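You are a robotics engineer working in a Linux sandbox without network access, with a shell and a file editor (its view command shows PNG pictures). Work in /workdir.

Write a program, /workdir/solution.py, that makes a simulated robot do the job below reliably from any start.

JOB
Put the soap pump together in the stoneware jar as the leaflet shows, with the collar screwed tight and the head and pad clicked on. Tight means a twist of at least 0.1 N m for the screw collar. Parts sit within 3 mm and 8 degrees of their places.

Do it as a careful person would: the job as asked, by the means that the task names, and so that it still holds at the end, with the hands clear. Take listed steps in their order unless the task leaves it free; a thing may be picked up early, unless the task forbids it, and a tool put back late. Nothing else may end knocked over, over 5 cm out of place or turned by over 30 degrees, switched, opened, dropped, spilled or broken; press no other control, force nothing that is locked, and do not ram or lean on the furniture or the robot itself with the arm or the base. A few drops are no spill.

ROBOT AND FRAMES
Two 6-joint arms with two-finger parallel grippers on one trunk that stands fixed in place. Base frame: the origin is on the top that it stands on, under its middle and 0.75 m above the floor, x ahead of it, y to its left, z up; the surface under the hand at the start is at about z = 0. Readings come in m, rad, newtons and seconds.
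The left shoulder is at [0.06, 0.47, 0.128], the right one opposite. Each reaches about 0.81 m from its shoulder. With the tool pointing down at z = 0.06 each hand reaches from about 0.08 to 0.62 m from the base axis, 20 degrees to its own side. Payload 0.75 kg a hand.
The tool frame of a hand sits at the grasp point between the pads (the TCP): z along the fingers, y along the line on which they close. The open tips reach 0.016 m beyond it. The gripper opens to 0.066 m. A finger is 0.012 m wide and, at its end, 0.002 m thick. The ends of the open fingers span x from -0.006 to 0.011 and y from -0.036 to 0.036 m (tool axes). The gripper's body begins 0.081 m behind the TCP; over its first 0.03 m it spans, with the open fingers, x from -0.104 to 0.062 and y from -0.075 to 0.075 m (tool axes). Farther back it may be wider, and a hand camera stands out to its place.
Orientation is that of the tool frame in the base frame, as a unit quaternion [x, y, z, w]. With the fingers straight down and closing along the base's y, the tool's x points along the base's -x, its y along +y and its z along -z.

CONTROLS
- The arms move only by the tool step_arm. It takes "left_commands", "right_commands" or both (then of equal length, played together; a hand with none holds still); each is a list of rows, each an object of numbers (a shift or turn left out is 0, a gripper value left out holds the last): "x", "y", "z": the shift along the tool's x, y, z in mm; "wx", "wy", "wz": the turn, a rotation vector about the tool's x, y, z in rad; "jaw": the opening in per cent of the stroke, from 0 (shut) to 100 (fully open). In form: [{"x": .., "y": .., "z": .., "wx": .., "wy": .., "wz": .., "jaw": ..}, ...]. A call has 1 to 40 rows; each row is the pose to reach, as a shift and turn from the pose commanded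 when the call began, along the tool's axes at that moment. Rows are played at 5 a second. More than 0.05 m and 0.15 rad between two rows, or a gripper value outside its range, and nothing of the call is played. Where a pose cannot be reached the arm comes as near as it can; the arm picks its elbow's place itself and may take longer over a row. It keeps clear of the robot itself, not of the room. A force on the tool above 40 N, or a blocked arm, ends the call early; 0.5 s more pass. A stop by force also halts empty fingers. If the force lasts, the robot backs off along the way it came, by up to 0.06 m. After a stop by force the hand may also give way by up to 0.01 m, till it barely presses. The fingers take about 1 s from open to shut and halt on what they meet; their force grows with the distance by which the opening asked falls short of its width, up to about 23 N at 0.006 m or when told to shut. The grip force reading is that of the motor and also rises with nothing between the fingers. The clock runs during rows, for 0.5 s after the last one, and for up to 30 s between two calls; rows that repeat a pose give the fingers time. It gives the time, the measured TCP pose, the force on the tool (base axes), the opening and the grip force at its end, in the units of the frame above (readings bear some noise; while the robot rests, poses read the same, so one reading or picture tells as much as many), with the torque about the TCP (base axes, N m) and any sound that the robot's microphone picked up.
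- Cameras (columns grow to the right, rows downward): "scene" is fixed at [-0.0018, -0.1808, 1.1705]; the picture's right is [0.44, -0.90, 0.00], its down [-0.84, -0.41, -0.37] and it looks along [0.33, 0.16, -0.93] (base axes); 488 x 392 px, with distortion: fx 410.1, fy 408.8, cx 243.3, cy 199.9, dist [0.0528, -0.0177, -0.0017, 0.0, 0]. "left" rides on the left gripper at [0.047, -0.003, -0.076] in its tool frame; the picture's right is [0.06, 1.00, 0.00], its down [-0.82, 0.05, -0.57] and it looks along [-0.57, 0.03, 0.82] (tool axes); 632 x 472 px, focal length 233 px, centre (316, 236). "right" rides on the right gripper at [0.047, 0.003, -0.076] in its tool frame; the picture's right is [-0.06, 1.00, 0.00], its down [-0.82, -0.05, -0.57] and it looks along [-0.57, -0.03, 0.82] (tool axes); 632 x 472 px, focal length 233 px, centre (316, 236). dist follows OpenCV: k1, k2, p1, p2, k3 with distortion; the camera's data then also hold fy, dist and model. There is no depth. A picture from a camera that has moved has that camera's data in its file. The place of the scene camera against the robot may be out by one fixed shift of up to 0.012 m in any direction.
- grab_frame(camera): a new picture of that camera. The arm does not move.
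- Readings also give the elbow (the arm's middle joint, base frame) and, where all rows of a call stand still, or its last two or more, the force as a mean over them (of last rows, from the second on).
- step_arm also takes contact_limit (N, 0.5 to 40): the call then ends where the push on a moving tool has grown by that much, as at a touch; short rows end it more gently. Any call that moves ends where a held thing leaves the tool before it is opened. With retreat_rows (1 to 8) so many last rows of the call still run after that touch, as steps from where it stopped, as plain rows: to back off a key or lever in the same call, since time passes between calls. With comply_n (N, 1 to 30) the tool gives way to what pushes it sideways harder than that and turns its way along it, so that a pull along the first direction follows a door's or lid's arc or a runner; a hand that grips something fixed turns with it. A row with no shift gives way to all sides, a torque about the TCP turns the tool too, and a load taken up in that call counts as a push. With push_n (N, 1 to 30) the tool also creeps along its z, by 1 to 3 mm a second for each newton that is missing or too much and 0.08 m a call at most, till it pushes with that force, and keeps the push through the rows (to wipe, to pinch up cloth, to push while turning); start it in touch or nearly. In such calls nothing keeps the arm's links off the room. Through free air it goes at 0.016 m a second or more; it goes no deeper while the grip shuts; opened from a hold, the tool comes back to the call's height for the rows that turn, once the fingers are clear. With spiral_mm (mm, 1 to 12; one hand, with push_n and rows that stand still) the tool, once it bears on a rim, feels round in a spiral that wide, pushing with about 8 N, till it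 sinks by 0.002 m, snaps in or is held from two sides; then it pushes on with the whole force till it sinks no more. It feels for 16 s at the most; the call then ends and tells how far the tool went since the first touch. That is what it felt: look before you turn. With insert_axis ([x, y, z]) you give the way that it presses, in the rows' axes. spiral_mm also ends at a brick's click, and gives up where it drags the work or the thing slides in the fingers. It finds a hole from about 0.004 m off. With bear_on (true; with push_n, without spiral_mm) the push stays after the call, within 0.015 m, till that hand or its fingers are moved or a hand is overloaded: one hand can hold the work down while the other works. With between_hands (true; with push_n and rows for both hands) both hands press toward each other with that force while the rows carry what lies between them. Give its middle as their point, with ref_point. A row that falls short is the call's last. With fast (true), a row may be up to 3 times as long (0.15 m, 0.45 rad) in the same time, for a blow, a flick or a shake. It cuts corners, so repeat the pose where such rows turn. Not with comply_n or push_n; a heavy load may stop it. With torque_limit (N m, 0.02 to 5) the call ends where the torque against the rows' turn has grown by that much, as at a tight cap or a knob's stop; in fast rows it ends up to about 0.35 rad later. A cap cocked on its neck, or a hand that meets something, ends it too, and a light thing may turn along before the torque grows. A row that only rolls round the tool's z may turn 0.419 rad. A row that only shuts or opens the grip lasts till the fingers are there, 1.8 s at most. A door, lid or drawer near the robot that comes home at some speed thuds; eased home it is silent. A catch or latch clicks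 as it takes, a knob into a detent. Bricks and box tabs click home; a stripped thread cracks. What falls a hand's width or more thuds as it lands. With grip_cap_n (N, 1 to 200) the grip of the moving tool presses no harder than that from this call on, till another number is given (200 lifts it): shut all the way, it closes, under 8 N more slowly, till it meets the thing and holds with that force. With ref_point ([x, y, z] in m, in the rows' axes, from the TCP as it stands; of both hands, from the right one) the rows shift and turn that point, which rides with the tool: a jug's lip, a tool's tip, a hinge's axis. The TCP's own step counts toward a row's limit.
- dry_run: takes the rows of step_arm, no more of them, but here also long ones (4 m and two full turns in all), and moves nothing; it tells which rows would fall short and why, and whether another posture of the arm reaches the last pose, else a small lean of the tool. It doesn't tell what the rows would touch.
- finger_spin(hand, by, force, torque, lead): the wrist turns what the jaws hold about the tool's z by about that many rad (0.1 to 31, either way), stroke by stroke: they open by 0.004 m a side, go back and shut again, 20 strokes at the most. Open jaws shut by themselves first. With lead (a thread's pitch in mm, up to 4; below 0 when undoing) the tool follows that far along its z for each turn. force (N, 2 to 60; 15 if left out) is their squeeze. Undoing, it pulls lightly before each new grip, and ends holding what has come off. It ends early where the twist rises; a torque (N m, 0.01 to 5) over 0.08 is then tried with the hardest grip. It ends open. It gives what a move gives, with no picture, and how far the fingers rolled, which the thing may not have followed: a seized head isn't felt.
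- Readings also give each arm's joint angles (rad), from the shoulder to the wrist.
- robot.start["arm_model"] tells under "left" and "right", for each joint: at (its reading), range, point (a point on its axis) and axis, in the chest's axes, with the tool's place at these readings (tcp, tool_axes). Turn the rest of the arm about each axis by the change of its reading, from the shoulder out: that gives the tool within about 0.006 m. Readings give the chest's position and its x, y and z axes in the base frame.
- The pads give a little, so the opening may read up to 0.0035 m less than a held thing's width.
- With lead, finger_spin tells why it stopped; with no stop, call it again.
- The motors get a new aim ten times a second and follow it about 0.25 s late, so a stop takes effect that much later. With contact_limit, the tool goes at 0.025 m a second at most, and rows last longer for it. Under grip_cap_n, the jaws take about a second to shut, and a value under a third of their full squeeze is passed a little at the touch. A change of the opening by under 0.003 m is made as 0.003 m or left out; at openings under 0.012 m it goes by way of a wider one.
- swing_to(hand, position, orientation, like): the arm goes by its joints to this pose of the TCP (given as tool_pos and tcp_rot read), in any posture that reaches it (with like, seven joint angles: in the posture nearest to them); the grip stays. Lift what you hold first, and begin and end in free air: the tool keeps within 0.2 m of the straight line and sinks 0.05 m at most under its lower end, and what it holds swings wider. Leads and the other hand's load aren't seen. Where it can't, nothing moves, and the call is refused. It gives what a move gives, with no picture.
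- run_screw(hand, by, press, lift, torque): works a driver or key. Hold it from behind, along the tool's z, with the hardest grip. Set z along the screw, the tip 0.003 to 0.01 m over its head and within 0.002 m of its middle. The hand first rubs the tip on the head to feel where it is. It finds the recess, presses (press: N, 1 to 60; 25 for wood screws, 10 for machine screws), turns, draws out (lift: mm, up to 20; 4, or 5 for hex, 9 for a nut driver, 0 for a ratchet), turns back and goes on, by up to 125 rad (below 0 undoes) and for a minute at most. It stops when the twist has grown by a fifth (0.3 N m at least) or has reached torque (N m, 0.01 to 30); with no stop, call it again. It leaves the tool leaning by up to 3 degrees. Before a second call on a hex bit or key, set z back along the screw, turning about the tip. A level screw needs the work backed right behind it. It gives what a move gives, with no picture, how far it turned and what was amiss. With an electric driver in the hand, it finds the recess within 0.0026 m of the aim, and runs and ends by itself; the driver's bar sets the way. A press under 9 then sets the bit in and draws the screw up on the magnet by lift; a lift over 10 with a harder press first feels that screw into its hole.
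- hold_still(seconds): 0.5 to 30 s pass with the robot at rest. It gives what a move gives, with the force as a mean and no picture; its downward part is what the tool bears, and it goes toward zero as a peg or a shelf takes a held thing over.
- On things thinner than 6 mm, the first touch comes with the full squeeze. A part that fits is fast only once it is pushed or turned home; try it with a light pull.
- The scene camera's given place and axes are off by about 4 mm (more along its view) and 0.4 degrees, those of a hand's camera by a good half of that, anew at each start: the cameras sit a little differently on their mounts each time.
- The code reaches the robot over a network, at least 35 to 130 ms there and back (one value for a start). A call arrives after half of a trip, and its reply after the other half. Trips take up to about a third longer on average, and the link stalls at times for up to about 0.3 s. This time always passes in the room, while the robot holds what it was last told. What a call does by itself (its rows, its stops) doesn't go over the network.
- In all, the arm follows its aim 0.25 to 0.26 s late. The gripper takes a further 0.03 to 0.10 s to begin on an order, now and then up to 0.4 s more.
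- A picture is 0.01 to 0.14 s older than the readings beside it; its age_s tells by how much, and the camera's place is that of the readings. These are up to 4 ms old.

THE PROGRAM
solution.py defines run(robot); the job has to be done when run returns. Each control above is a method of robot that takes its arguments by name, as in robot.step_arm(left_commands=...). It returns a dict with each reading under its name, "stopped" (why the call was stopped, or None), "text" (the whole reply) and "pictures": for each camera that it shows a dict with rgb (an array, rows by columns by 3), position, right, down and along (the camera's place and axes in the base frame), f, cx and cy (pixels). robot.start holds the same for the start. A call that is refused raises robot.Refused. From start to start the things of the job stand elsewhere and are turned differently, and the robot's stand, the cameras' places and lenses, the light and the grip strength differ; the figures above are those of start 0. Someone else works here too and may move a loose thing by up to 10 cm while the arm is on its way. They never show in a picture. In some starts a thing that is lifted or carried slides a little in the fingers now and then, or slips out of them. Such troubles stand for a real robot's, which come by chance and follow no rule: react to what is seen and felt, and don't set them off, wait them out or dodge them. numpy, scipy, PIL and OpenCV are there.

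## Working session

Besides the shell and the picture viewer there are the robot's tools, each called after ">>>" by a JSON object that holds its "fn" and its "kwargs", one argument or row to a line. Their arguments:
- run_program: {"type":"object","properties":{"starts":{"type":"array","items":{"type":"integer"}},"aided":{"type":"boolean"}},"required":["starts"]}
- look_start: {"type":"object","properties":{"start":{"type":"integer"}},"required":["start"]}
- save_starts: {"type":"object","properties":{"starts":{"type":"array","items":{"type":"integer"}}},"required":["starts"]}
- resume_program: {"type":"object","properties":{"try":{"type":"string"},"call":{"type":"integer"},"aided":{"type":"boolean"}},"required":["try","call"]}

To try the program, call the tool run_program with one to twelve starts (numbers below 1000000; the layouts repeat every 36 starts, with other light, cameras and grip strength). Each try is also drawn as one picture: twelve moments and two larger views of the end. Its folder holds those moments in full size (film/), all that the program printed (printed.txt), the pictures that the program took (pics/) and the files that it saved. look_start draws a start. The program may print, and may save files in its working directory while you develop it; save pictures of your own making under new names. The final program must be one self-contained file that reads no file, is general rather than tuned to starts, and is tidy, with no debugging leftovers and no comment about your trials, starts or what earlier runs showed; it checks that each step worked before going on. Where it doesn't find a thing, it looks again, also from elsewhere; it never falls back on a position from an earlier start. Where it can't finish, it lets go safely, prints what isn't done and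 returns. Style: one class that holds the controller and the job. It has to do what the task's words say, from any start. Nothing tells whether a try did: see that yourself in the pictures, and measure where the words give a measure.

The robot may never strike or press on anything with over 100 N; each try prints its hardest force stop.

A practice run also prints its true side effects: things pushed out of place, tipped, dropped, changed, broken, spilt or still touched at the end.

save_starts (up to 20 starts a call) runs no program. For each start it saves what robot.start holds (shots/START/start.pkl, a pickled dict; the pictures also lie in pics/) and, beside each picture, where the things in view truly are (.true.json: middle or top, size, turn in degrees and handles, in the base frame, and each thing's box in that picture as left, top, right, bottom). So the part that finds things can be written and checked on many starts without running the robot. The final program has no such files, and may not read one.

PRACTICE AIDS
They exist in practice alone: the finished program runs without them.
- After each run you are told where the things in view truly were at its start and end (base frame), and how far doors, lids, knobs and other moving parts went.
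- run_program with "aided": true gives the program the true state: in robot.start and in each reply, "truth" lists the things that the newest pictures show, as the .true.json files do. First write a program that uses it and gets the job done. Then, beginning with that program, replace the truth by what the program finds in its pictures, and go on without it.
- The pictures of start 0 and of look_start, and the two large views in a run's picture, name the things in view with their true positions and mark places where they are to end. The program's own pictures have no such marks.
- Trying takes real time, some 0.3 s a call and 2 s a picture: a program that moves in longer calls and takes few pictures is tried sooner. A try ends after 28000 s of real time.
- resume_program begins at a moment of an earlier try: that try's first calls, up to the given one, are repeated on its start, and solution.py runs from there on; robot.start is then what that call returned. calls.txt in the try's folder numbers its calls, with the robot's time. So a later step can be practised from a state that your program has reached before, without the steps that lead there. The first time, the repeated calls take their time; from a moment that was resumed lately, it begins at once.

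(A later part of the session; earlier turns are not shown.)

```bash
cd /workdir; cat src/geom.py
```

```text
"""Put the soap pump together in the stoneware jar, using the left arm and its hand camera."""
from types import SimpleNamespace as Record

import cv2
import numpy as np
from scipy.ndimage import distance_transform_edt, map_coordinates
from scipy.spatial import ConvexHull
from scipy.spatial.transform import Rotation

MM = 1e-3
UP = np.array([0., 0., 1.])


# ---------------------------------------------------------------- poses (4 x 4 matrices)

def pose(shift=(0, 0, 0), turn=(0, 0, 0)):
    """Pose from a shift and a rotation vector."""
    T = np.eye(4)
    T[:3, :3] = cv2.Rodrigues(np.array(turn, float))[0]
    T[:3, 3] = shift
    return T


def apply(T, points):
    moved = np.atleast_2d(points) @ np.swapaxes(T[..., :3, :3], -1, -2) + T[..., None, :3, 3]
    return moved[..., 0, :] if np.ndim(points) == 1 else moved


def offset(A, B):
    """Shift and rotation vector that lead from pose B to pose A."""
    turn = A[..., :3, :3] @ np.swapaxes(B[..., :3, :3], -1, -2)
    sine = (turn - np.swapaxes(turn, -1, -2))[..., (2, 0, 1), (1, 2, 0)]
    angle = np.arctan2(np.linalg.norm(sine, axis=-1), np.trace(turn, axis1=-2, axis2=-1) - 1)
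    return np.concatenate([A[..., :3, 3] - B[..., :3, 3], unit(sine) * angle[..., None]], -1)


def nudged(T, step):
    """The pose shifted by step[:3] and turned about its own origin by step[3:]."""
    out = pose(T[:3, 3] + step[:3], step[3:])
    out[:3, :3] = out[:3, :3] @ T[:3, :3]
    return out


def raised(T, height):
    return pose(UP * height) @ T


def turned(angle, about=2):
    return pose(turn=np.eye(3)[about] * angle)


def unit(v):
    return v / np.maximum(np.linalg.norm(v, axis=-1, keepdims=True), 1e-12)


inv = np.linalg.inv


# ---------------------------------------------------------------- shapes (given in mm)

def lathe(profile, shift=(0, 0, 0), turn=(0, 0, 0)):
    """Solid of revolution; the (radius, height) profile goes up the outer wall first."""
    return Record(kind='lathe', profile=np.array(profile, float) * MM, T=pose(np.array(shift) * MM, turn))


def sphere(radius, shift):
    return Record(kind='sphere', radius=radius * MM, T=pose(np.array(shift) * MM))


def hull(corners, lines=()):
    corners = np.array(corners, float) * MM
    planes = np.unique(ConvexHull(corners).equations.round(9), axis=0)
    return Record(kind='hull', corners=corners, planes=planes, lines=np.array(lines, float) * MM, T=np.eye(4))


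def block(x, y, z):
    corners = [(a, b, c) for a in x for b in y for c in z]
    lines = [(corners[i], corners[i | bit]) for i in range(8) for bit in (1, 2, 4) if not i & bit]
    return hull(corners, lines)


def piece_edges(piece, eye, step):
    """Points and tangents on the creases and on the outline of a piece seen from the eye."""
    found = []

    def line(a, b):
        count = int(np.clip(np.linalg.norm(b - a) / step, 1, 80))
        found.append((a + (b - a) * (np.arange(count)[:, None] + .5) / count, np.tile(unit(b - a), (count, 1))))

    def circle(centre, radius, u, v):
        count = int(np.clip(2 * np.pi * radius / step, 12, 120))
        angle = np.arange(count)[:, None] * 2 * np.pi / count
        cos, sin = np.cos(angle), np.sin(angle)
        found.append((centre + radius * (u * cos + v * sin), v * cos - u * sin))

    if piece.kind == 'hull':
        for a, b in piece.lines:
            line(a, b)
    elif piece.kind == 'sphere':
        share = min(piece.radius ** 2 / (eye @ eye), 1)
        u = unit(np.cross(eye, (.3, .5, .8)))
        circle(eye * share, piece.radius * np.sqrt(1 - share), u, np.cross(unit(eye), u))
    else:
        for radius, height in np.unique(piece.profile, axis=0):
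            if radius:
                circle(UP * height, radius, *np.eye(3)[:2])
        bearing, distance = np.arctan2(eye[1], eye[0]), np.hypot(eye[0], eye[1])
        for (r1, z1), (r2, z2) in zip(piece.profile[:-1], piece.profile[1:]):
            if z2 > z1 and abs(reach := r1 + (r2 - r1) / (z2 - z1) * (eye[2] - z1)) < distance:
                for angle in bearing + np.arccos(reach / distance) * np.array([1, -1]):
                    out = np.array([np.cos(angle), np.sin(angle), 0])
                    line(r1 * out + z1 * UP, r2 * out + z2 * UP)
    if not found:
        return np.zeros((0, 3)), np.zeros((0, 3))
    return tuple(np.concatenate(column) for column in zip(*found))


def piece_hits(piece, eye, rays):
    """Distance along each unit ray from the eye to the piece, infinite where it misses."""
    with np.errstate(all='ignore'):
        if piece.kind == 'hull':
            slope = rays @ piece.planes[:, :3].T
            cut = -(piece.planes[:, :3] @ eye + piece.planes[:, 3]) / slope
            enter, leave = np.where(slope < 0, cut, -np.inf).max(1), np.where(slope > 0, cut, np.inf).min(1)
            return np.where((enter < leave) & (enter > 0), enter, np.inf)
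        along = rays @ eye
        if piece.kind == 'sphere':
            return np.nan_to_num(-along - np.sqrt(along ** 2 - eye @ eye + piece.radius ** 2), nan=np.inf)
        out = np.full(len(rays), np.inf)
        near = eye @ eye - along ** 2 < (piece.profile ** 2).sum(1).max()
        if near.any():
            (r1, z1), (dr, dz) = piece.profile[:-1].T, np.diff(piece.profile, axis=0).T
            dx, dy, up = rays[near].T[:, :, None]
            a, b = r1 * dz + (eye[2] - z1) * dr, up * dr
            root = dz * np.sqrt((a * dx - b * eye[0]) ** 2 + (a * dy - b * eye[1]) ** 2
                                - (dz * (eye[0] * dy - eye[1] * dx)) ** 2)
            half = dz ** 2 * (eye[0] * dx + eye[1] * dy) - a * b
            cut = (np.array([root, -root]) - half) / (dz ** 2 * (dx * dx + dy * dy) - b * b)
            r, z = np.hypot(eye[0] + cut * dx, eye[1] + cut * dy) - r1, eye[2] + cut * up - z1
            share = (r * dr + z * dz) / (dr * dr + dz * dz)
            on_wall = (cut > 0) & (share >= 0) & (share <= 1) & (np.abs(r * dz - z * dr) < 1e-9)
            out[near] = np.where(on_wall, cut, np.inf).min((0, 2))
        return out


def hits(things, eye, rays):
    """Distance along each ray to the nearest of the things."""
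    out = np.full(len(rays), np.inf)
    for thing in things:
        for piece in thing.shape:
            T = thing.T @ piece.T
            out = np.minimum(out, piece_hits(piece, (eye - T[:3, 3]) @ T[:3, :3], rays @ T[:3, :3]))
    return out


def gap_to(things, points):
    """Rough signed distance from each point to the things, with their hollows filled."""
    out = np.full(points.shape[:-1], np.inf)
    for thing in things:
        for piece in thing.shape:
            T = thing.T @ piece.T
            local = (points - T[:3, 3]) @ T[:3, :3]
            if piece.kind == 'hull':
                out = np.minimum(out, (local @ piece.planes[:, :3].T + piece.planes[:, 3]).max(-1))
            elif piece.kind == 'sphere':
                out = np.minimum(out, np.linalg.norm(local, axis=-1) - piece.radius)
            else:
                radius, height = np.hypot(local[..., 0], local[..., 1]), local[..., 2]
                for (r1, z1), (r2, z2) in zip(piece.profile[:-1], piece.profile[1:]):
                    if z2 > z1:
                        side = (radius - np.interp(height, (z1, z2), (r1, r2))) * (z2 - z1) / np.hypot(r2 - r1, z2 - z1)
                        out = np.minimum(out, np.maximum(side, np.maximum(z1 - height, height - z2)))
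    return out


def finger_shape(opening, margin=0.):
    """The two wedge fingers in the tool frame, for an opening in metres."""
    front, back, front_root, back_root = np.array([[9, 0, 15.5], [-1.3, -.1, 15.4], [18, 19.06, -28.5], [-17.8, 4.54, -28.5]])
    wedge = [(x, y, 15.5 + margin) for x in (-1.3 - margin, 9 + margin) for y in (-margin, .3 + margin)]
    wedge += [(x, y, -74.5) for x in (-35 - margin, 27.4 + margin) for y in (9.2 - margin, 39 + margin)]
    slide = [(x, y, z) for x in (-31, 32) for y in (9, 70) for z in (-74.5, -49.5)]
    lines = np.array([(front, back), (front, front_root), (back, back_root)])
    half, pieces = np.array([0, opening / 2 / MM, 0]), []
    for side in ((1, 1, 1), (1, -1, 1)):
        pieces += [hull((wedge + half) * side, (lines + half) * side), hull((slide + half) * side)]
    return pieces


# ---------------------------------------------------------------- pictures and edge fitting

def make_view(picture):
    """A picture with its camera pose; the square root evens out the noise of dark and bright."""
    rgb, f, cx, cy = (picture[key] for key in ('rgb', 'f', 'cx', 'cy'))
    if 'dist' in picture:
        given, square = (np.array([[f, 0, cx], [0, fy, cy], [0, 0, 1]]) for fy in (picture['fy'], f))
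        rgb = cv2.undistort(rgb, given, np.array(picture['dist'], float), None, square)
    T = pose(picture['position'])
    u, _, v = np.linalg.svd(np.c_[picture['right'], picture['down'], picture['along']])
    T[:3, :3] = u @ v
    image = cv2.GaussianBlur(np.sqrt(rgb.astype(np.float32) + 4) * 16, (0, 0), .7)
    return Record(rgb=rgb, image=image, glitter=glitter_of(image), T=T, f=f, centre=np.array([cx, cy]) - .5, hand=[], covered=None)


def glitter_of(image):
    """Strength of small spots and corners, which straight edges lack."""
    return np.sqrt(np.maximum(cv2.cornerMinEigenVal(image.mean(-1), 5), 0))


def project(view, points):
    local = (points - view.T[:3, 3]) @ view.T[:3, :3]
    return local[..., :2] / np.maximum(local[..., 2:], 1e-3) * view.f + view.centre


def rays_through(view, pixels):
    flat = (pixels - view.centre) / view.f
    return unit(np.concatenate([flat, np.ones_like(flat[..., :1])], -1) @ view.T[:3, :3].T)


def in_frame(view, pixels, border=3):
    return (pixels > border).all(-1) & (pixels < np.array(view.rgb.shape[1::-1]) - border - 1).all(-1)


def sample(image, pixels):
    pixels = pixels.astype(np.float32)
    return cv2.remap(image, pixels[..., 0], pixels[..., 1], cv2.INTER_LINEAR, borderMode=cv2.BORDER_REPLICATE)


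def visible_edges(view, thing, others=(), spacing=3):
    """The thing's edge points that the view shows, with pixel normals and their pull in space."""
    eye, found = view.T[:3, 3], []
    for piece in thing.shape:
        T = thing.T @ piece.T
        local = (eye - T[:3, 3]) @ T[:3, :3]
        points, tangents = piece_edges(piece, local, spacing * max(np.linalg.norm(local), .05) / view.f)
        found.append((apply(T, points), tangents @ T[:3, :3].T))
    points, tangents = (np.concatenate(column) for column in zip(*found))
    total = len(points)
    keep = in_frame(view, project(view, points))
    points, tangents = points[keep], tangents[keep]
    distance = np.linalg.norm(points - eye, axis=1)
    keep = hits([thing, *others], eye, (points - eye) / distance[:, None]) > distance - .6 * MM
    points, tangents = points[keep], tangents[keep]
    pixels = project(view, points)
    along = unit(project(view, points + tangents * 1e-5) - pixels)
    normals = np.c_[-along[:, 1], along[:, 0]]
    local = (points - eye) @ view.T[:3, :3]
    pull = np.c_[normals, -(normals * local[:, :2]).sum(1) / local[:, 2]] * (view.f / local[:, 2:])
    return Record(points=points, pixels=pixels, normals=normals, pull=pull @ view.T[:3, :3].T, total=total)


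def edge_peaks(view, edges, reach):
    """Offsets and weights of the picture's edges that cross each edge normal within reach pixels."""
    steps = np.arange(-reach - .5, reach + .51, .5)
    if not len(edges.pixels):
        return np.zeros((0, len(steps) - 4)), np.zeros((0, len(steps) - 4))
    across = edges.pixels[:, None] + steps[:, None] * edges.normals[:, None]
    along = (edges.normals[:, ::-1] * (1, -1))[:, None]
    profile = sum(sample(view.image, across + side * along) for side in (-1, 0, 1)) / 3
    slope = np.linalg.norm(profile[:, 2:] - profile[:, :-2], axis=2)
    before, here, after = slope[:, :-2], slope[:, 1:-1], slope[:, 2:]
    peak = (here > before) & (here >= after) & (here > 1.5)
    shift = .25 * (before - after) / np.minimum(before - 2 * here + after, -1e-6)
    return steps[2:-2] + np.where(peak, shift, 0), np.where(peak, here ** 2 / (here ** 2 + 36), 0)


def solve_edges(slopes, offsets, weights, prior, expected, blur):
    """Robust step that lays edge points on picture edges; also its information and each point's support."""
    step = np.zeros(slopes.shape[1])
    for _ in range(40):
        near = weights * np.exp(-.5 * ((offsets - (slopes @ step)[:, None]) / blur) ** 2)
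        support = near.sum(1)
        trust = support / (support + .08) / max(blur, 1) ** 2
        target = (near * offsets).sum(1) / np.maximum(support, 1e-12)
        information = (slopes.T * trust) @ slopes
        before, step = step, np.linalg.solve(information + prior, slopes.T @ (trust * target) + prior @ expected)
        if blur <= .7 and np.abs(slopes @ (step - before)).max(initial=0) < .01:
            break
        blur = max(.7, blur * .8)
    return step, information, np.minimum(support, 1)


def fit(thing, views, spread, others=(), reaches=(8, 4, 2), spacing=3, floor=None):
    """Move the thing onto its edges in the views, held to where it is by the spread (6 x 6 or 6 sigmas).

    With floor, which gives the height of points over their support, the thing is also made to rest on that.
    Sets its score, the mean support of its edge points, and how many of them were in sight."""
    held, start = inv(spread if np.ndim(spread) == 2 else np.diag(np.square(spread))), thing.T
    for reach in reaches:
        rows, prior, expected = [], held, offset(start, thing.T)
        for view in views:
            edges = visible_edges(view, thing, [*others, *view.hand], spacing)
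            slopes = np.c_[edges.pull, np.cross(edges.points - thing.T[:3, 3], edges.pull)]
            rows.append((slopes, *edge_peaks(view, edges, reach)))
        if floor:
            points = apply(thing.T, thing.outline)
            heights = floor(points) / (.15 * MM)
            slope = np.r_[UP, np.cross(points[heights.argmin()] - thing.T[:3, 3], UP)] / (.15 * MM)
            prior = held + np.outer(slope, slope)
            expected = np.linalg.solve(prior, held @ expected - slope * heights.min())
        step, information, support = solve_edges(*map(np.concatenate, zip(*rows)), prior, expected, reach / 2)
        thing.T = nudged(thing.T, step)
    thing.score, thing.seen = support.sum() / (len(support) + 5), len(support)
    return thing


def outline(shape):
    """Points spread over the creases and walls of a shape."""
    eyes = np.array([(1, 0, 0), (0, 1, 0), (.7, .7, 0), (.7, -.7, 0), (0, 0, 1)])
    points = np.vstack([apply(piece.T, piece_edges(piece, eye, 6 * MM)[0]) for piece in shape for eye in eyes])
    return np.unique(points.round(4), axis=0)


def best_of(things):
    return max(things, key=lambda thing: thing.score)


def peaks(values, count, apart):
    """Indices of the highest local maxima of a map that lie some cells apart."""
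    values = values.astype(np.float32)
    top = np.argwhere(values >= cv2.dilate(values, np.ones((2 * apart + 1,) * 2, np.uint8)))
    return [tuple(index) for index in top[np.argsort(-values[tuple(top.T)])[:count]]]


def flat(shift, turn):
    """Spread of a thing that stands flat on its support."""
    return [shift, shift, 1e-5, 1e-5, 1e-5, turn]


def spread_about(frame, sigmas, T):
    """Spread of the pose T of a thing that may shift along, and turn about, the axes of a frame."""
    effect = np.kron(np.eye(2), frame[:3, :3])
    effect[:3, 3:] = np.cross(frame[:3, :3].T, (T - frame)[:3, 3]).T
    return effect * np.square(sigmas) @ effect.T


def variant(thing, T):
    """A copy of the thing at another pose."""
    return Record(**{**vars(thing), 'T': T})


def tilt(T):
    return np.arccos(np.clip(T[..., 2, 2], -1, 1))


def heading(T):
    return np.arctan2(T[..., 1, 0], T[..., 0, 0])


def wrapped(angle):
    return (angle + np.pi) % (2 * np.pi) - np.pi


def angles(step, start=0, stop=360):
    return np.radians(np.arange(start, stop, step))
```

```bash
cd /workdir; cat src/parts.py src/arm.py
```

```text
from geom import *
#--
# ---------------------------------------------------------------- the things of the job

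BOARD_TOP = 7 * MM
BOARD_HALF = np.array([135, 195]) * MM
PEGS = [(-95, 85, 4.3, 12), (-100, 15, 4.4, 12), (-100, -50, 8.9, 12.9), (-95, -105, 6.1, 16), (75, -132.6, 4.5, 15),
        (-95, 155, 10.5, 15)]
BOARD = [block((-135, 135), (-195, 195), (0, 6.5)), block((55, 95), (80.5, 185.5), (7, 42.5)),
         *(lathe([(radius, 7), (radius, top), (0, top)], (x, y, 0)) for x, y, radius, top in PEGS)]
JAR = [lathe([(48, 0), (52, 4.8), (52, 83.6), (46.1, 97.1), (18.6, 104.1), (18.6, 118), (14.8, 118), (14.8, 98)])]
LABEL_HEIGHTS = np.array([37, 54]) * MM
LABEL_WIDTH = np.radians(68)
THREAD_PITCH = 3.75 * MM

# Each part stands on the origin of its own frame, the way up it is built in; tab and spout point along x.
SHAPES = dict(
    seal=[lathe([(12.7, 0), (13.4, 0), (14.6, 1.5), (14.6, 7.3), (18.5, 7.3), (18.5, 11.8), (13.6, 11.8), (12.7, 10.8), (12.7, 0)])],
    barrel=[lathe([(4.5, 0), (7, 0), (12.3, 10), (12.3, 60), (18.2, 60), (18.2, 64), (11, 64), (10.1, 63), (10.1, 10), (4.5, 4)])],
    tube=[lathe([(0, 0), (4, 0), (4, 58), (9.75, 58), (9.75, 66), (4.35, 66), (3.4, 63), (3.4, 50)])],
    ball=[sphere(7, (0, 0, 7))],
    spring=[lathe([(9.5, 0), (9.5, 28), (7.9, 28), (7.9, 0), (9.5, 0)])],
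    piston=[lathe([(0, 0), (10, 0), (10, 10.2), (6.05, 10.2), (6.05, 60.7), (4.8, 62), (0, 62)])],
    guide=[lathe([(9.7, 0), (9.7, 5.3), (16.1, 5.3), (16.1, 9), (9.9, 9), (9.9, 18.2), (9.1, 19), (6.2, 19), (6.2, 0), (9.7, 0)])],
    collar=[lathe([(22.4, 0), (22.4, 27), (10.35, 27), (10.35, 25), (19.5, 25), (19.5, 0), (22.4, 0)])],
    sleeve=[lathe([(11.1, 0), (11.1, 14), (6.2, 14), (6.2, 0), (11.1, 0)]), block((10.9, 22), (-1.9, 1.9), (0, 14))],
    head=[lathe([(7.2, 0), (12, 0), (12, 27), (11, 28), (4.5, 28), (4.5, 33), (0, 33), (0, 17), (6, 17), (6, 1.2), (7.2, 0)]),
          lathe([(4.1, 11), (4.1, 42)], (0, 0, 21.8), (0, np.pi / 2, 0)),
          lathe([(4.1, 0), (4.1, 10.3), (0, 10.3)], (42, 0, 21.8), (0, np.radians(139), 0))],
    pad=[lathe([(5, 6), (5, 0), (15, 0), (15, 9.8), (13.2, 11), (0, 11)])])

# Colours, against that of the board: red and blue tint, their spread, and the range of lightness.
COLOURS = dict(orange=(.27, -.24, .05, -.5, .2), blue=(-.16, .14, .04, -.5, .3), yellow=(.09, -.32, .07, -.5, .3),
               green=(-.23, -.16, .06, -.8, .2), red=(.52, -.06, .1, -.9, .2), white=(.02, -.02, .025, .12, 1),
               black=(.015, .005, .035, -2, -.27), steel=(.01, 0, .06, -2, 1))

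# The leaflet's order. Lengths in mm: the heights and the width at which a part is gripped; the height of its foot
# over the jar's when seated; how deep it is led into or onto its base, and how nearly it is aimed; the jaw opening
# and the height on the part for pressing it; last, the most force in N that it is pressed home with, if it needs that.
STEPS = [
    # name     colour    grip     width base      seat lead aim  press       force
    ('seal',   'orange', (11.2,), 6,    'jar',    110, 5,   .6,  (30, 11.8), 12),
    ('barrel', 'white',  (63,),   36.4, 'seal',   62,  56,  2,   (27, 64),   27),
    ('tube',   'blue',   (66,),   19.5, 'barrel', 15,  60,  2,   (8, 66),    0),
    ('ball',   'steel',  (7,),    14,   'barrel', 78,  4,   1.5, None,       0),
    ('spring', 'steel',  (21,),   19,   'barrel', 81,  14,  .7,  None,       0),
    ('piston', 'yellow', (52,),   12,   'barrel', 109, 10,  .7,  (4, 62),    27),
    ('guide',  'green',  (16,),   19.8, 'piston', 121, 48,  .6,  (24, 9),    0),
    ('collar', 'black',  (19,),   44.8, 'piston', 106, 58,  2,   None,       0),
    ('sleeve', 'red',    (9,),    22.2, 'piston', 140, 29,  .6,  (15, 14),   0),
    ('head',   'black',  (7, 10), 24,   'piston', 154, 14,  .6,  (13, 28),   27),
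    ('pad',    'white',  (8,),    30,   'head',   182, 4,   .5,  (13, 11),   27)]
SEAL_WALL = 15.2 * MM

# Hand camera in the tool frame, and the middle between the ends of the fingers.
MOUNT = pose(np.array([45.9, -2.7, -75.4]) * MM, (-.4905, -.46166, 1.45962))
TIP = np.array([3.8, 0, 15.5]) * MM
TOOL_DOWN = pose(turn=(0, np.pi, 0))
FULL_OPENING = 66 * MM
JOINTS = [0, 1, 3, 4, 5, 6]
JOINT_STIFFNESS = 180
HOVER = pose((0, 0, -35 * MM))


def make_part(name, colour, grip, width, base, seat, lead, aim, press, force):
    points = outline(SHAPES[name])
    low, high = points.min(0), points.max(0)
    part = Record(name=name, shape=SHAPES[name], outline=points, middle=(low + high) / 2, height=high[2], colour=colour,
                  grip_heights=np.array(grip) * MM, width=width * MM, base=base, seat=seat * MM, lead=lead * MM, aim=aim * MM,
                  press=press and np.array(press) * MM, force=force, keyed=len(SHAPES[name]) > 1,
                  aside=SEAL_WALL * (name == 'seal'), T=None, grip=None, since=0, on_jar=False)

    # Holds are tool poses in the part's frame: one row for each spin about its axis, one column for each style.
    styles = np.array([(lean, height, depth) for lean in angles(15, -165, 181) for height in part.grip_heights for depth in (3 * MM, 5 * MM)])
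    holds = np.array([pose(UP * height) @ TOOL_DOWN @ turned(lean, 1) @ pose((0, part.aside, depth) - TIP) for lean, height, depth in styles])
    part.holds = np.array([turned(spin) @ holds for spin in angles(10)])
    part.leans, part.shallow = styles[:, 0], styles[:, 2] < 4 * MM
    touching = gap_to([variant(part, np.eye(4))], apply(part.holds, hand_points(part.width + MM)[:90])).min(-1) < 0
    part.fouls = touching & (name != 'seal')
    return part


def hand_points(opening):
    """Points on the fingers, the gripper's body and the wrist, in the tool frame."""
    points = []
    for back in (0, 2, 5, 9, 14, 20, 28, 38, 50, 65, 80):
        for across in np.linspace(0, 1, 3 + back // 20):
            x, thick = -1.3 - .375 * back + across * (10.3 + .58 * back), 1.5 + back * (.1 + .33 * across ** .5)
            points += [(x, side * (opening / MM / 2 + y), 15.5 - back) for side in (1, -1) for y in (.1 * back, thick)]
    points += [(x, y, -81) for x in np.linspace(-104, 62, 10) for y in np.linspace(-75, 75, 9)]
    points += [(x, y, z) for x in (-104, -50, 0, 62) for y in np.linspace(-75, 75, 5) for z in (-110, -140)]
    points += [(x, y, z) for x in (-40, 40) for y in (-40, 40) for z in (-180, -230)]
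    return np.array(points) * MM
from parts import *
class Arm:
#--
    def __init__(self, robot):
        self.robot = robot
        model, chest = robot.start['arm_model']['left'], np.array(robot.start['chest position'])
        self.zero, self.limits = np.array(model['at'])[JOINTS], np.array(model['range'])[JOINTS]
        self.pivots, self.axes = np.array(model['point'])[JOINTS] + chest, unit(np.array(model['axis'])[JOINTS])
        self.twists = np.zeros((6, 4, 4))
        for twist, pivot, axis in zip(self.twists, self.pivots, self.axes):
            twist[:3, :3], twist[:3, 3] = np.cross(np.eye(3), axis), np.cross(pivot, axis)
        self.home = pose(model['tcp'] + chest, Rotation.from_matrix(np.transpose(model['tool_axes'])).as_rotvec())

        # Calibration: a small pose error for the stand and behind each joint, and the place of the jar.
        self.errors, self.link_errors = np.zeros((7, 6)), np.tile(np.eye(4), (7, 1, 1))
        self.doubt = np.diag(np.r_[[.015, .015, .008, .01, .01, .03], ([.0005] * 3 + [.0015] * 3) * 6, .01, .01] ** 2)
        for i, (axis, sigma) in enumerate(zip(self.axes, (.02, .01, .01, .04, .04, .04))):
            self.doubt[6 * i + 9:6 * i + 12, 6 * i + 9:6 * i + 12] += np.outer(axis, axis) * sigma ** 2

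        # Friction: how far each joint ends from its aim after moving backward (row 0) or forward (row 1).
        self.lag = np.array([[5.5, 27, 15, 2.5, 4, 5], [-5.5, 6, 4, -2.5, -3, -5]]) * 1e-3
        self.note(robot.start)
        self.aim, self.jaw, self.mount = self.q.copy(), 100., MOUNT
        self.parts = {row[0]: make_part(*row) for row in STEPS}
        self.board = self.jar = self.held = self.front = self.white = self.given_mount = None
        self.views, self.looks, self.heard, self.random = [], 0, '', np.random.default_rng(0)

    # ------------------------------------------------------------ kinematics

    def chain(self, q, true=True):
        """Tool pose, link frames, joint pivots and joint axes; true adds the calibration."""
        angle = (q - self.zero)[..., None, None]
        joints = np.eye(4) + np.sin(angle) * self.twists + (1 - np.cos(angle)) * (self.twists @ self.twists)
        frames = [np.eye(4)]
        if true:
            frames, joints = [self.link_errors[0]], joints @ self.link_errors[1:]
        for i in range(6):
            frames.append(frames[-1] @ joints[..., i, :, :])
        links = np.stack(frames[1:], -3)
        axes = (links[..., :3, :3] @ self.axes[:, :, None])[..., 0]
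        pivots = (links[..., :3, :3] @ self.pivots[:, :, None])[..., 0] + links[..., :3, 3]
        jacobian = np.concatenate([np.cross(axes, (frames[-1] @ self.home)[..., None, :3, 3] - pivots), axes], -1)
        return Record(tool=frames[-1] @ self.home, frames=frames, pivots=pivots, jacobian=np.swapaxes(jacobian, -1, -2))

    def joints_for(self, T, q=None, true=True):
        """Joint angles for tool poses T, sought from q; NaN where there are none."""
        if q is None:
            away = T[..., :3, 3] - self.pivots[1]
            q = np.zeros(T.shape[:-2] + (6,)) + (0, .3, 1.4, 0, 1.4, 0)
            q[..., 0] = -np.arctan2(away[..., 1], away[..., 0])
            q[..., 5] = np.arctan2(-T[..., 0, 1] - T[..., 1, 0], T[..., 1, 1] - T[..., 0, 0]) + q[..., 0]
        for _ in range(25):
            arm = self.chain(q, true)
            miss = offset(T, arm.tool)
            if np.abs(miss).max(initial=0) < 1e-7:
                break
            across = np.swapaxes(arm.jacobian, -1, -2)
            step = np.linalg.solve(across @ arm.jacobian + 1e-6 * np.eye(6), across @ miss[..., None])[..., 0]
            q = q + step * .4 / np.maximum(np.abs(step).max(-1, keepdims=True), .4)
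        return np.where(np.abs(miss).max(-1, keepdims=True) < 1e-4, wrapped(q), np.nan)

    def comfort(self, q):
        """Margin in rad to the joint limits, to a stretched arm or wrist, and of the elbow to the side."""
        elbow_room = (self.pivots[1, 1] + .035 - self.chain(np.nan_to_num(q)).pivots[..., 2, 1]) * 5
        margins = [(q - self.limits[:, 0]).min(-1) - .08, (self.limits[:, 1] - q).min(-1) - .08,
                   q[..., 2] - .42, q[..., 4] - .3, 1.7 - np.abs(q[..., 3]), elbow_room]
        return np.nan_to_num(np.min(margins, 0), nan=-1)

    @property
    def tool(self):
        return self.chain(self.q).tool

    # ------------------------------------------------------------ moving

    def note(self, reading):
        """Take in a reading; the tool's position is read more finely than the joints are."""
        self.reading, self.opening = reading, reading['left_finger_gap']
        q = np.array(reading['left_joint angles'])[JOINTS]
        arm = self.chain(q, true=False)
        read = pose(reading['left_tool_pos'], Rotation.from_quat(reading['left_tcp_rot']).as_rotvec())
        weight = np.repeat([15., 1.], 3)
        self.q = q + np.linalg.lstsq(np.vstack([arm.jacobian * weight[:, None], np.eye(6)]),
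                                     np.r_[offset(read, arm.tool) * weight, np.zeros(6)], rcond=None)[0]

    def send(self, aims, **options):
        """Play joint aims as rows; tells whether all of them were played."""
        for first in range(0, len(aims), 40):
            batch = np.array(aims[first:first + 40])
            steps = offset(inv(self.chain(self.aim, False).tool) @ self.chain(batch, False).tool, np.eye(4))
            rows = [dict(zip(('x', 'y', 'z', 'wx', 'wy', 'wz', 'jaw'), map(float, [*step[:3] / MM, *step[3:], self.jaw])))
                    for step in steps]
            self.note(self.robot.step_arm(left_commands=rows, **options))
            if self.reading['stopped'] or 'out of reach' in self.reading['text']:
                self.aim = self.q.copy()
                return False
            self.aim = batch[-1]
        return True

    def lead(self, path):
        """Aims that drive the joints along a path, each led by its friction lag; also the way each joint goes last."""
        aims, aim, q, way = [], self.aim, self.q, np.full(6, -1)
        for goal in [self.q + np.clip(path[0] - self.q, -1e-3, 1e-3), *path]:
            moves = np.abs(goal - q) > 7e-4
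            way = np.where(moves, goal > q, way)
            aim, q = np.where(moves, goal - self.lag[way, range(6)], aim), np.where(moves, goal, q)
            aims.append(aim)
        return self.spaced(aims) + aims[-1:], way

    def follow(self, path, free=True):
        """Drive the joints along a path; in free air their lag is relearnt on arrival."""
        aims, way = self.lead(path)
        if not self.send(aims):
            raise RuntimeError('the arm was stopped: %s' % self.reading['stopped'])
        if self.held and not self.holds(self.held):
            raise RuntimeError('the %s slipped out' % self.held.name)
        for joint in np.flatnonzero((way >= 0) & free):
            self.lag[way[joint], joint] += .4 * np.clip(self.q[joint] - path[-1][joint], -.01, .01)

    def spaced(self, aims):
        """The aims with as many in between as the size of a row calls for."""
        out = [self.aim]
        for aim in aims:
            last = out[-1]
            count = int(max(np.abs(aim - last)[:3].sum() * .7 / .048, np.abs(aim - last).sum() / .145)) + 1
            out += [last + (aim - last) * (i + 1) / count for i in range(count)]
        return out[1:]

    def line_to(self, T, stride=.01):
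        """Joint path that takes the tool straight to T."""
        start = self.tool
        step = offset(T, start)
        count = int(max(np.linalg.norm(step[:3]) / stride, np.linalg.norm(step[3:]) / .06)) + 1
        path = self.joints_for(np.array([nudged(start, step * (i + 1) / count) for i in range(count)]), np.tile(self.q, (count, 1)))
        if self.comfort(path).min() < -.07:
            raise RuntimeError('a pose is out of reach')
        return path

    def move(self, T, within=None, height_weight=.25, tries=5):
        """Go straight to T and, if asked, correct until the finger tips are that near to it; height counts for less."""
        for _ in range(tries if within else 1):
            self.follow(self.line_to(T))
            if within and np.linalg.norm((apply(self.tool, TIP) - apply(T, TIP)) * (1, 1, height_weight)) < within:
                break

    def set_jaw(self, opening):
        self.jaw = float(np.clip(opening / FULL_OPENING * 100, 0, 100))
        self.send([self.aim] * 7)

    def holds(self, part):
        return -4 * MM < self.opening - part.width < 3 * MM

    def swing(self, q):
        """Go to joint angles by an absolute command, after which the commanded pose is known exactly."""
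        T = self.chain(q, False).tool
        self.note(self.robot.swing_to(hand='left', position=T[:3, 3].tolist(), like=np.insert(q, 2, 0).tolist(),
                                      orientation=Rotation.from_matrix(T[:3, :3]).as_quat().tolist()))
        self.aim = self.q.copy() if self.reading['stopped'] else q

    # ------------------------------------------------------------ keeping clear

    def known(self, without=None):
        """The board, the jar and the parts whose places are known and that are not in the hand."""
        left_out = [part.name for part in (without, self.held) if part]
        return [self.board, self.jar] + [part for part in self.parts.values() if part.T is not None and part.name not in left_out]

    def clearance(self, tools, opening, things=None, loaded=False):
        """Room between the hand and the things at each tool pose; the parts behind the finger tips count as thicker."""
        points = hand_points(opening)
        margins = np.minimum(.07 * (TIP[2] - points[:, 2]), 8 * MM)
        if loaded and self.held:
            load = apply(self.held.grip, self.held.outline[::3])
            points, margins = np.vstack([points, load]), np.r_[margins, np.zeros(len(load))]
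        points = apply(tools, points)
        return (np.minimum(gap_to(self.known() if things is None else things, points), points[..., 2]) - margins).min(-1)

    def beside_board(self, points):
        return (np.abs((points - self.board.T[:3, 3]) @ self.board.T[:3, :2]) - BOARD_HALF).max(-1)

    def overhang(self, tools):
        """How far the hand reaches, at the height of bottles, into the room around the board where others' things stand."""
        points = apply(tools, hand_points(.04))
        return np.maximum(np.minimum(self.beside_board(points) - .045, (.19 - points[..., 2]) * 2), 0).max(-1)

    def way_up(self, q, height):
        """Joint path from q up to a height: straight while that is in reach, then by the shoulder."""
        start = self.chain(q).tool
        rises = np.arange(.02, height - start[2, 3] + .019, .02)
        path = self.joints_for(np.array([start] + [raised(start, rise) for rise in rises]), q)[1:]
        path = [q, *path[np.cumprod(self.comfort(path) > -.03) > 0]]
        while self.chain(path[-1]).tool[2, 3] < height - .01 and self.comfort(step := path[-1] - (0, .04, 0, 0, 0, 0)) > -.06:
            path.append(step)
        return path

    def travel(self, T, q=None):
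        """Bring the tool to T by the lowest way that keeps clear."""
        q = self.joints_for(T) if q is None else q
        if self.comfort(q) < -.06:
            raise RuntimeError('a pose is out of reach')
        ways = []
        for height in np.r_[0, .11:.32:.04][int(np.abs(q - self.q).sum() > .5):]:
            up, down = self.way_up(self.q, height), self.way_up(q, height)[::-1]
            across = np.linspace(up[-1], down[0], int(np.abs(down[0] - up[-1]).sum() / .07) + 2)
            room = self.clearance(self.chain(np.array([*up, *across, *down])).tool, max(self.opening, self.jaw / 100 * FULL_OPENING), loaded=True)
            wanted = np.full(len(room), min(.02, .7 * room[0], .7 * room[-1]))
            wanted[len(up):-len(down)] = .02 if height else wanted[0]
            ways.append(Record(path=[*up[1:], *across[:-1:2], across[-1], *down], score=(room - wanted).min(), room=room.min()))
            if ways[-1].score >= 0:
                break
        if best_of(ways).room < min(0, room[0] - MM):
            raise RuntimeError('there is no clear way')
        self.follow(best_of(ways).path)

    # ------------------------------------------------------------ looking

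    def snap(self):
        """A view from the hand camera, with the joint angles that go with its given pose."""
        view = make_view(self.robot.grab_frame(camera='left')['pictures']['left'])
        self.q = view.q = self.joints_for(view.T @ inv(self.given_mount), self.q, true=False)
        view.opening = self.opening
        return view

    def set_camera(self, view, T):
        view.T, view.tool = T, T @ inv(self.mount)
        view.hand = [Record(shape=finger_shape(view.opening, 1), T=view.tool)]

    def look(self):
        """Take a picture and improve the calibration and the jar's place with it."""
        view = self.snap()
        self.calibrate(view)
        self.looks += 1
        self.views, view.number = self.views[-15:] + [view], self.looks
        return view

    def find_mount(self, view):
        """The camera's true pose on the gripper, from the edges of the fingers in its picture."""
        view.T, tries = MOUNT, []
        for depth in (-.006, 0, .006):
            for side in (-.003, 0, .003):
                fingers = Record(shape=finger_shape(view.opening), T=pose(MOUNT[:3, 2] * depth + (0, side, 0)))
                tries.append(fit(fingers, [view], [.005] * 3 + [.004] * 3, reaches=(25, 12, 6, 3)))
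        return inv(max(tries, key=lambda fingers: fingers.score).T) @ MOUNT

    def calibrate(self, view):
        """Kalman update from the edges of the board and the jar; leaves the best camera pose in the view."""
        self.doubt += np.diag(np.r_[[.0002] * 3, [0] * 39, [.0003] * 2] ** 2)
        arm = self.chain(view.q)
        camera, jar = arm.tool @ self.mount, self.jar.T
        effect = np.zeros((8, 44))
        effect[6:, 42:] = np.eye(2)
        for i, (frame, pivot) in enumerate(zip(arm.frames, [self.pivots[0], *arm.pivots])):
            effect[:3, 6 * i:6 * i + 3] = effect[3:6, 6 * i + 3:6 * i + 6] = frame[:3, :3]
            effect[:3, 6 * i + 3:6 * i + 6] = np.cross(frame[:3, :3].T, camera[:3, 3] - pivot).T
        doubt = effect @ self.doubt @ effect.T + np.diag(np.r_[[.0002] * 3, [.001] * 3, 0, 0] ** 2)
        prior, wobble = inv(doubt), np.sqrt(np.diag(doubt)[3:5].max())
        turns = np.arange(-.12, .121, .03) if wobble > .02 else [0]
        reaches = (10, 5, 3) if wobble > .003 else (5, 3)
        tries = [self.match_landmarks(view, camera, jar, prior, (a, b), reaches) for a in turns for b in turns]
        score, shift, information = max(tries, key=lambda result: result[0])
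        self.jar.T = jar
        view.support, view.surprise = score, shift @ prior @ shift
        if score < .25 or view.surprise > 60:
            return self.set_camera(view, camera)
        gain = self.doubt @ effect.T @ prior
        self.doubt = self.doubt - gain @ (doubt - inv(prior + information / 4)) @ gain.T
        self.doubt = (self.doubt + self.doubt.T) / 2
        self.errors += (gain @ shift)[:42].reshape(7, 6)
        self.link_errors = np.array([pose(pivot + error[:3], error[3:]) @ pose(-pivot)
                                     for error, pivot in zip(self.errors, [self.pivots[0], *self.pivots])])
        self.shift_jar(shift[6:])
        self.set_camera(view, nudged(camera, shift[:6]))

    def match_landmarks(self, view, camera, jar, prior, first_turn, reaches):
        """Shift of the camera and the jar that best explains the view; also its score and information."""
        self.set_camera(view, nudged(camera, np.r_[0, 0, 0, first_turn, 0]))
        self.jar.T = jar
        for reach in reaches:
            blockers = self.known() + view.hand
            if self.held:
                blockers.append(Record(shape=self.held.shape, T=view.tool @ self.held.grip))
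            rows = []
            for mark in (self.board, self.jar):
                edges = visible_edges(view, mark, [thing for thing in blockers if thing is not mark])
                slopes = np.c_[-edges.pull, np.cross(view.T[:3, 3] - edges.points, edges.pull), edges.pull[:, :2] * (mark is self.jar)]
                rows.append((slopes, *edge_peaks(view, edges, reach)))
            back = np.r_[offset(camera, view.T), (jar - self.jar.T)[:2, 3]]
            step, information, support = solve_edges(*map(np.concatenate, zip(*rows)), prior * 4, back, reach / 2)
            self.set_camera(view, nudged(view.T, step[:6]))
            self.jar.T = pose((*step[6:], 0)) @ self.jar.T
        return support.sum() / (len(support) + 30), np.r_[offset(view.T, camera), (self.jar.T - jar)[:2, 3]], information

    def shift_jar(self, shift):
        """Move the jar, and all that is built on it, over the board."""
        for thing in [self.jar] + [part for part in self.parts.values() if part.on_jar]:
            thing.T = pose((*shift, 0)) @ thing.T
```

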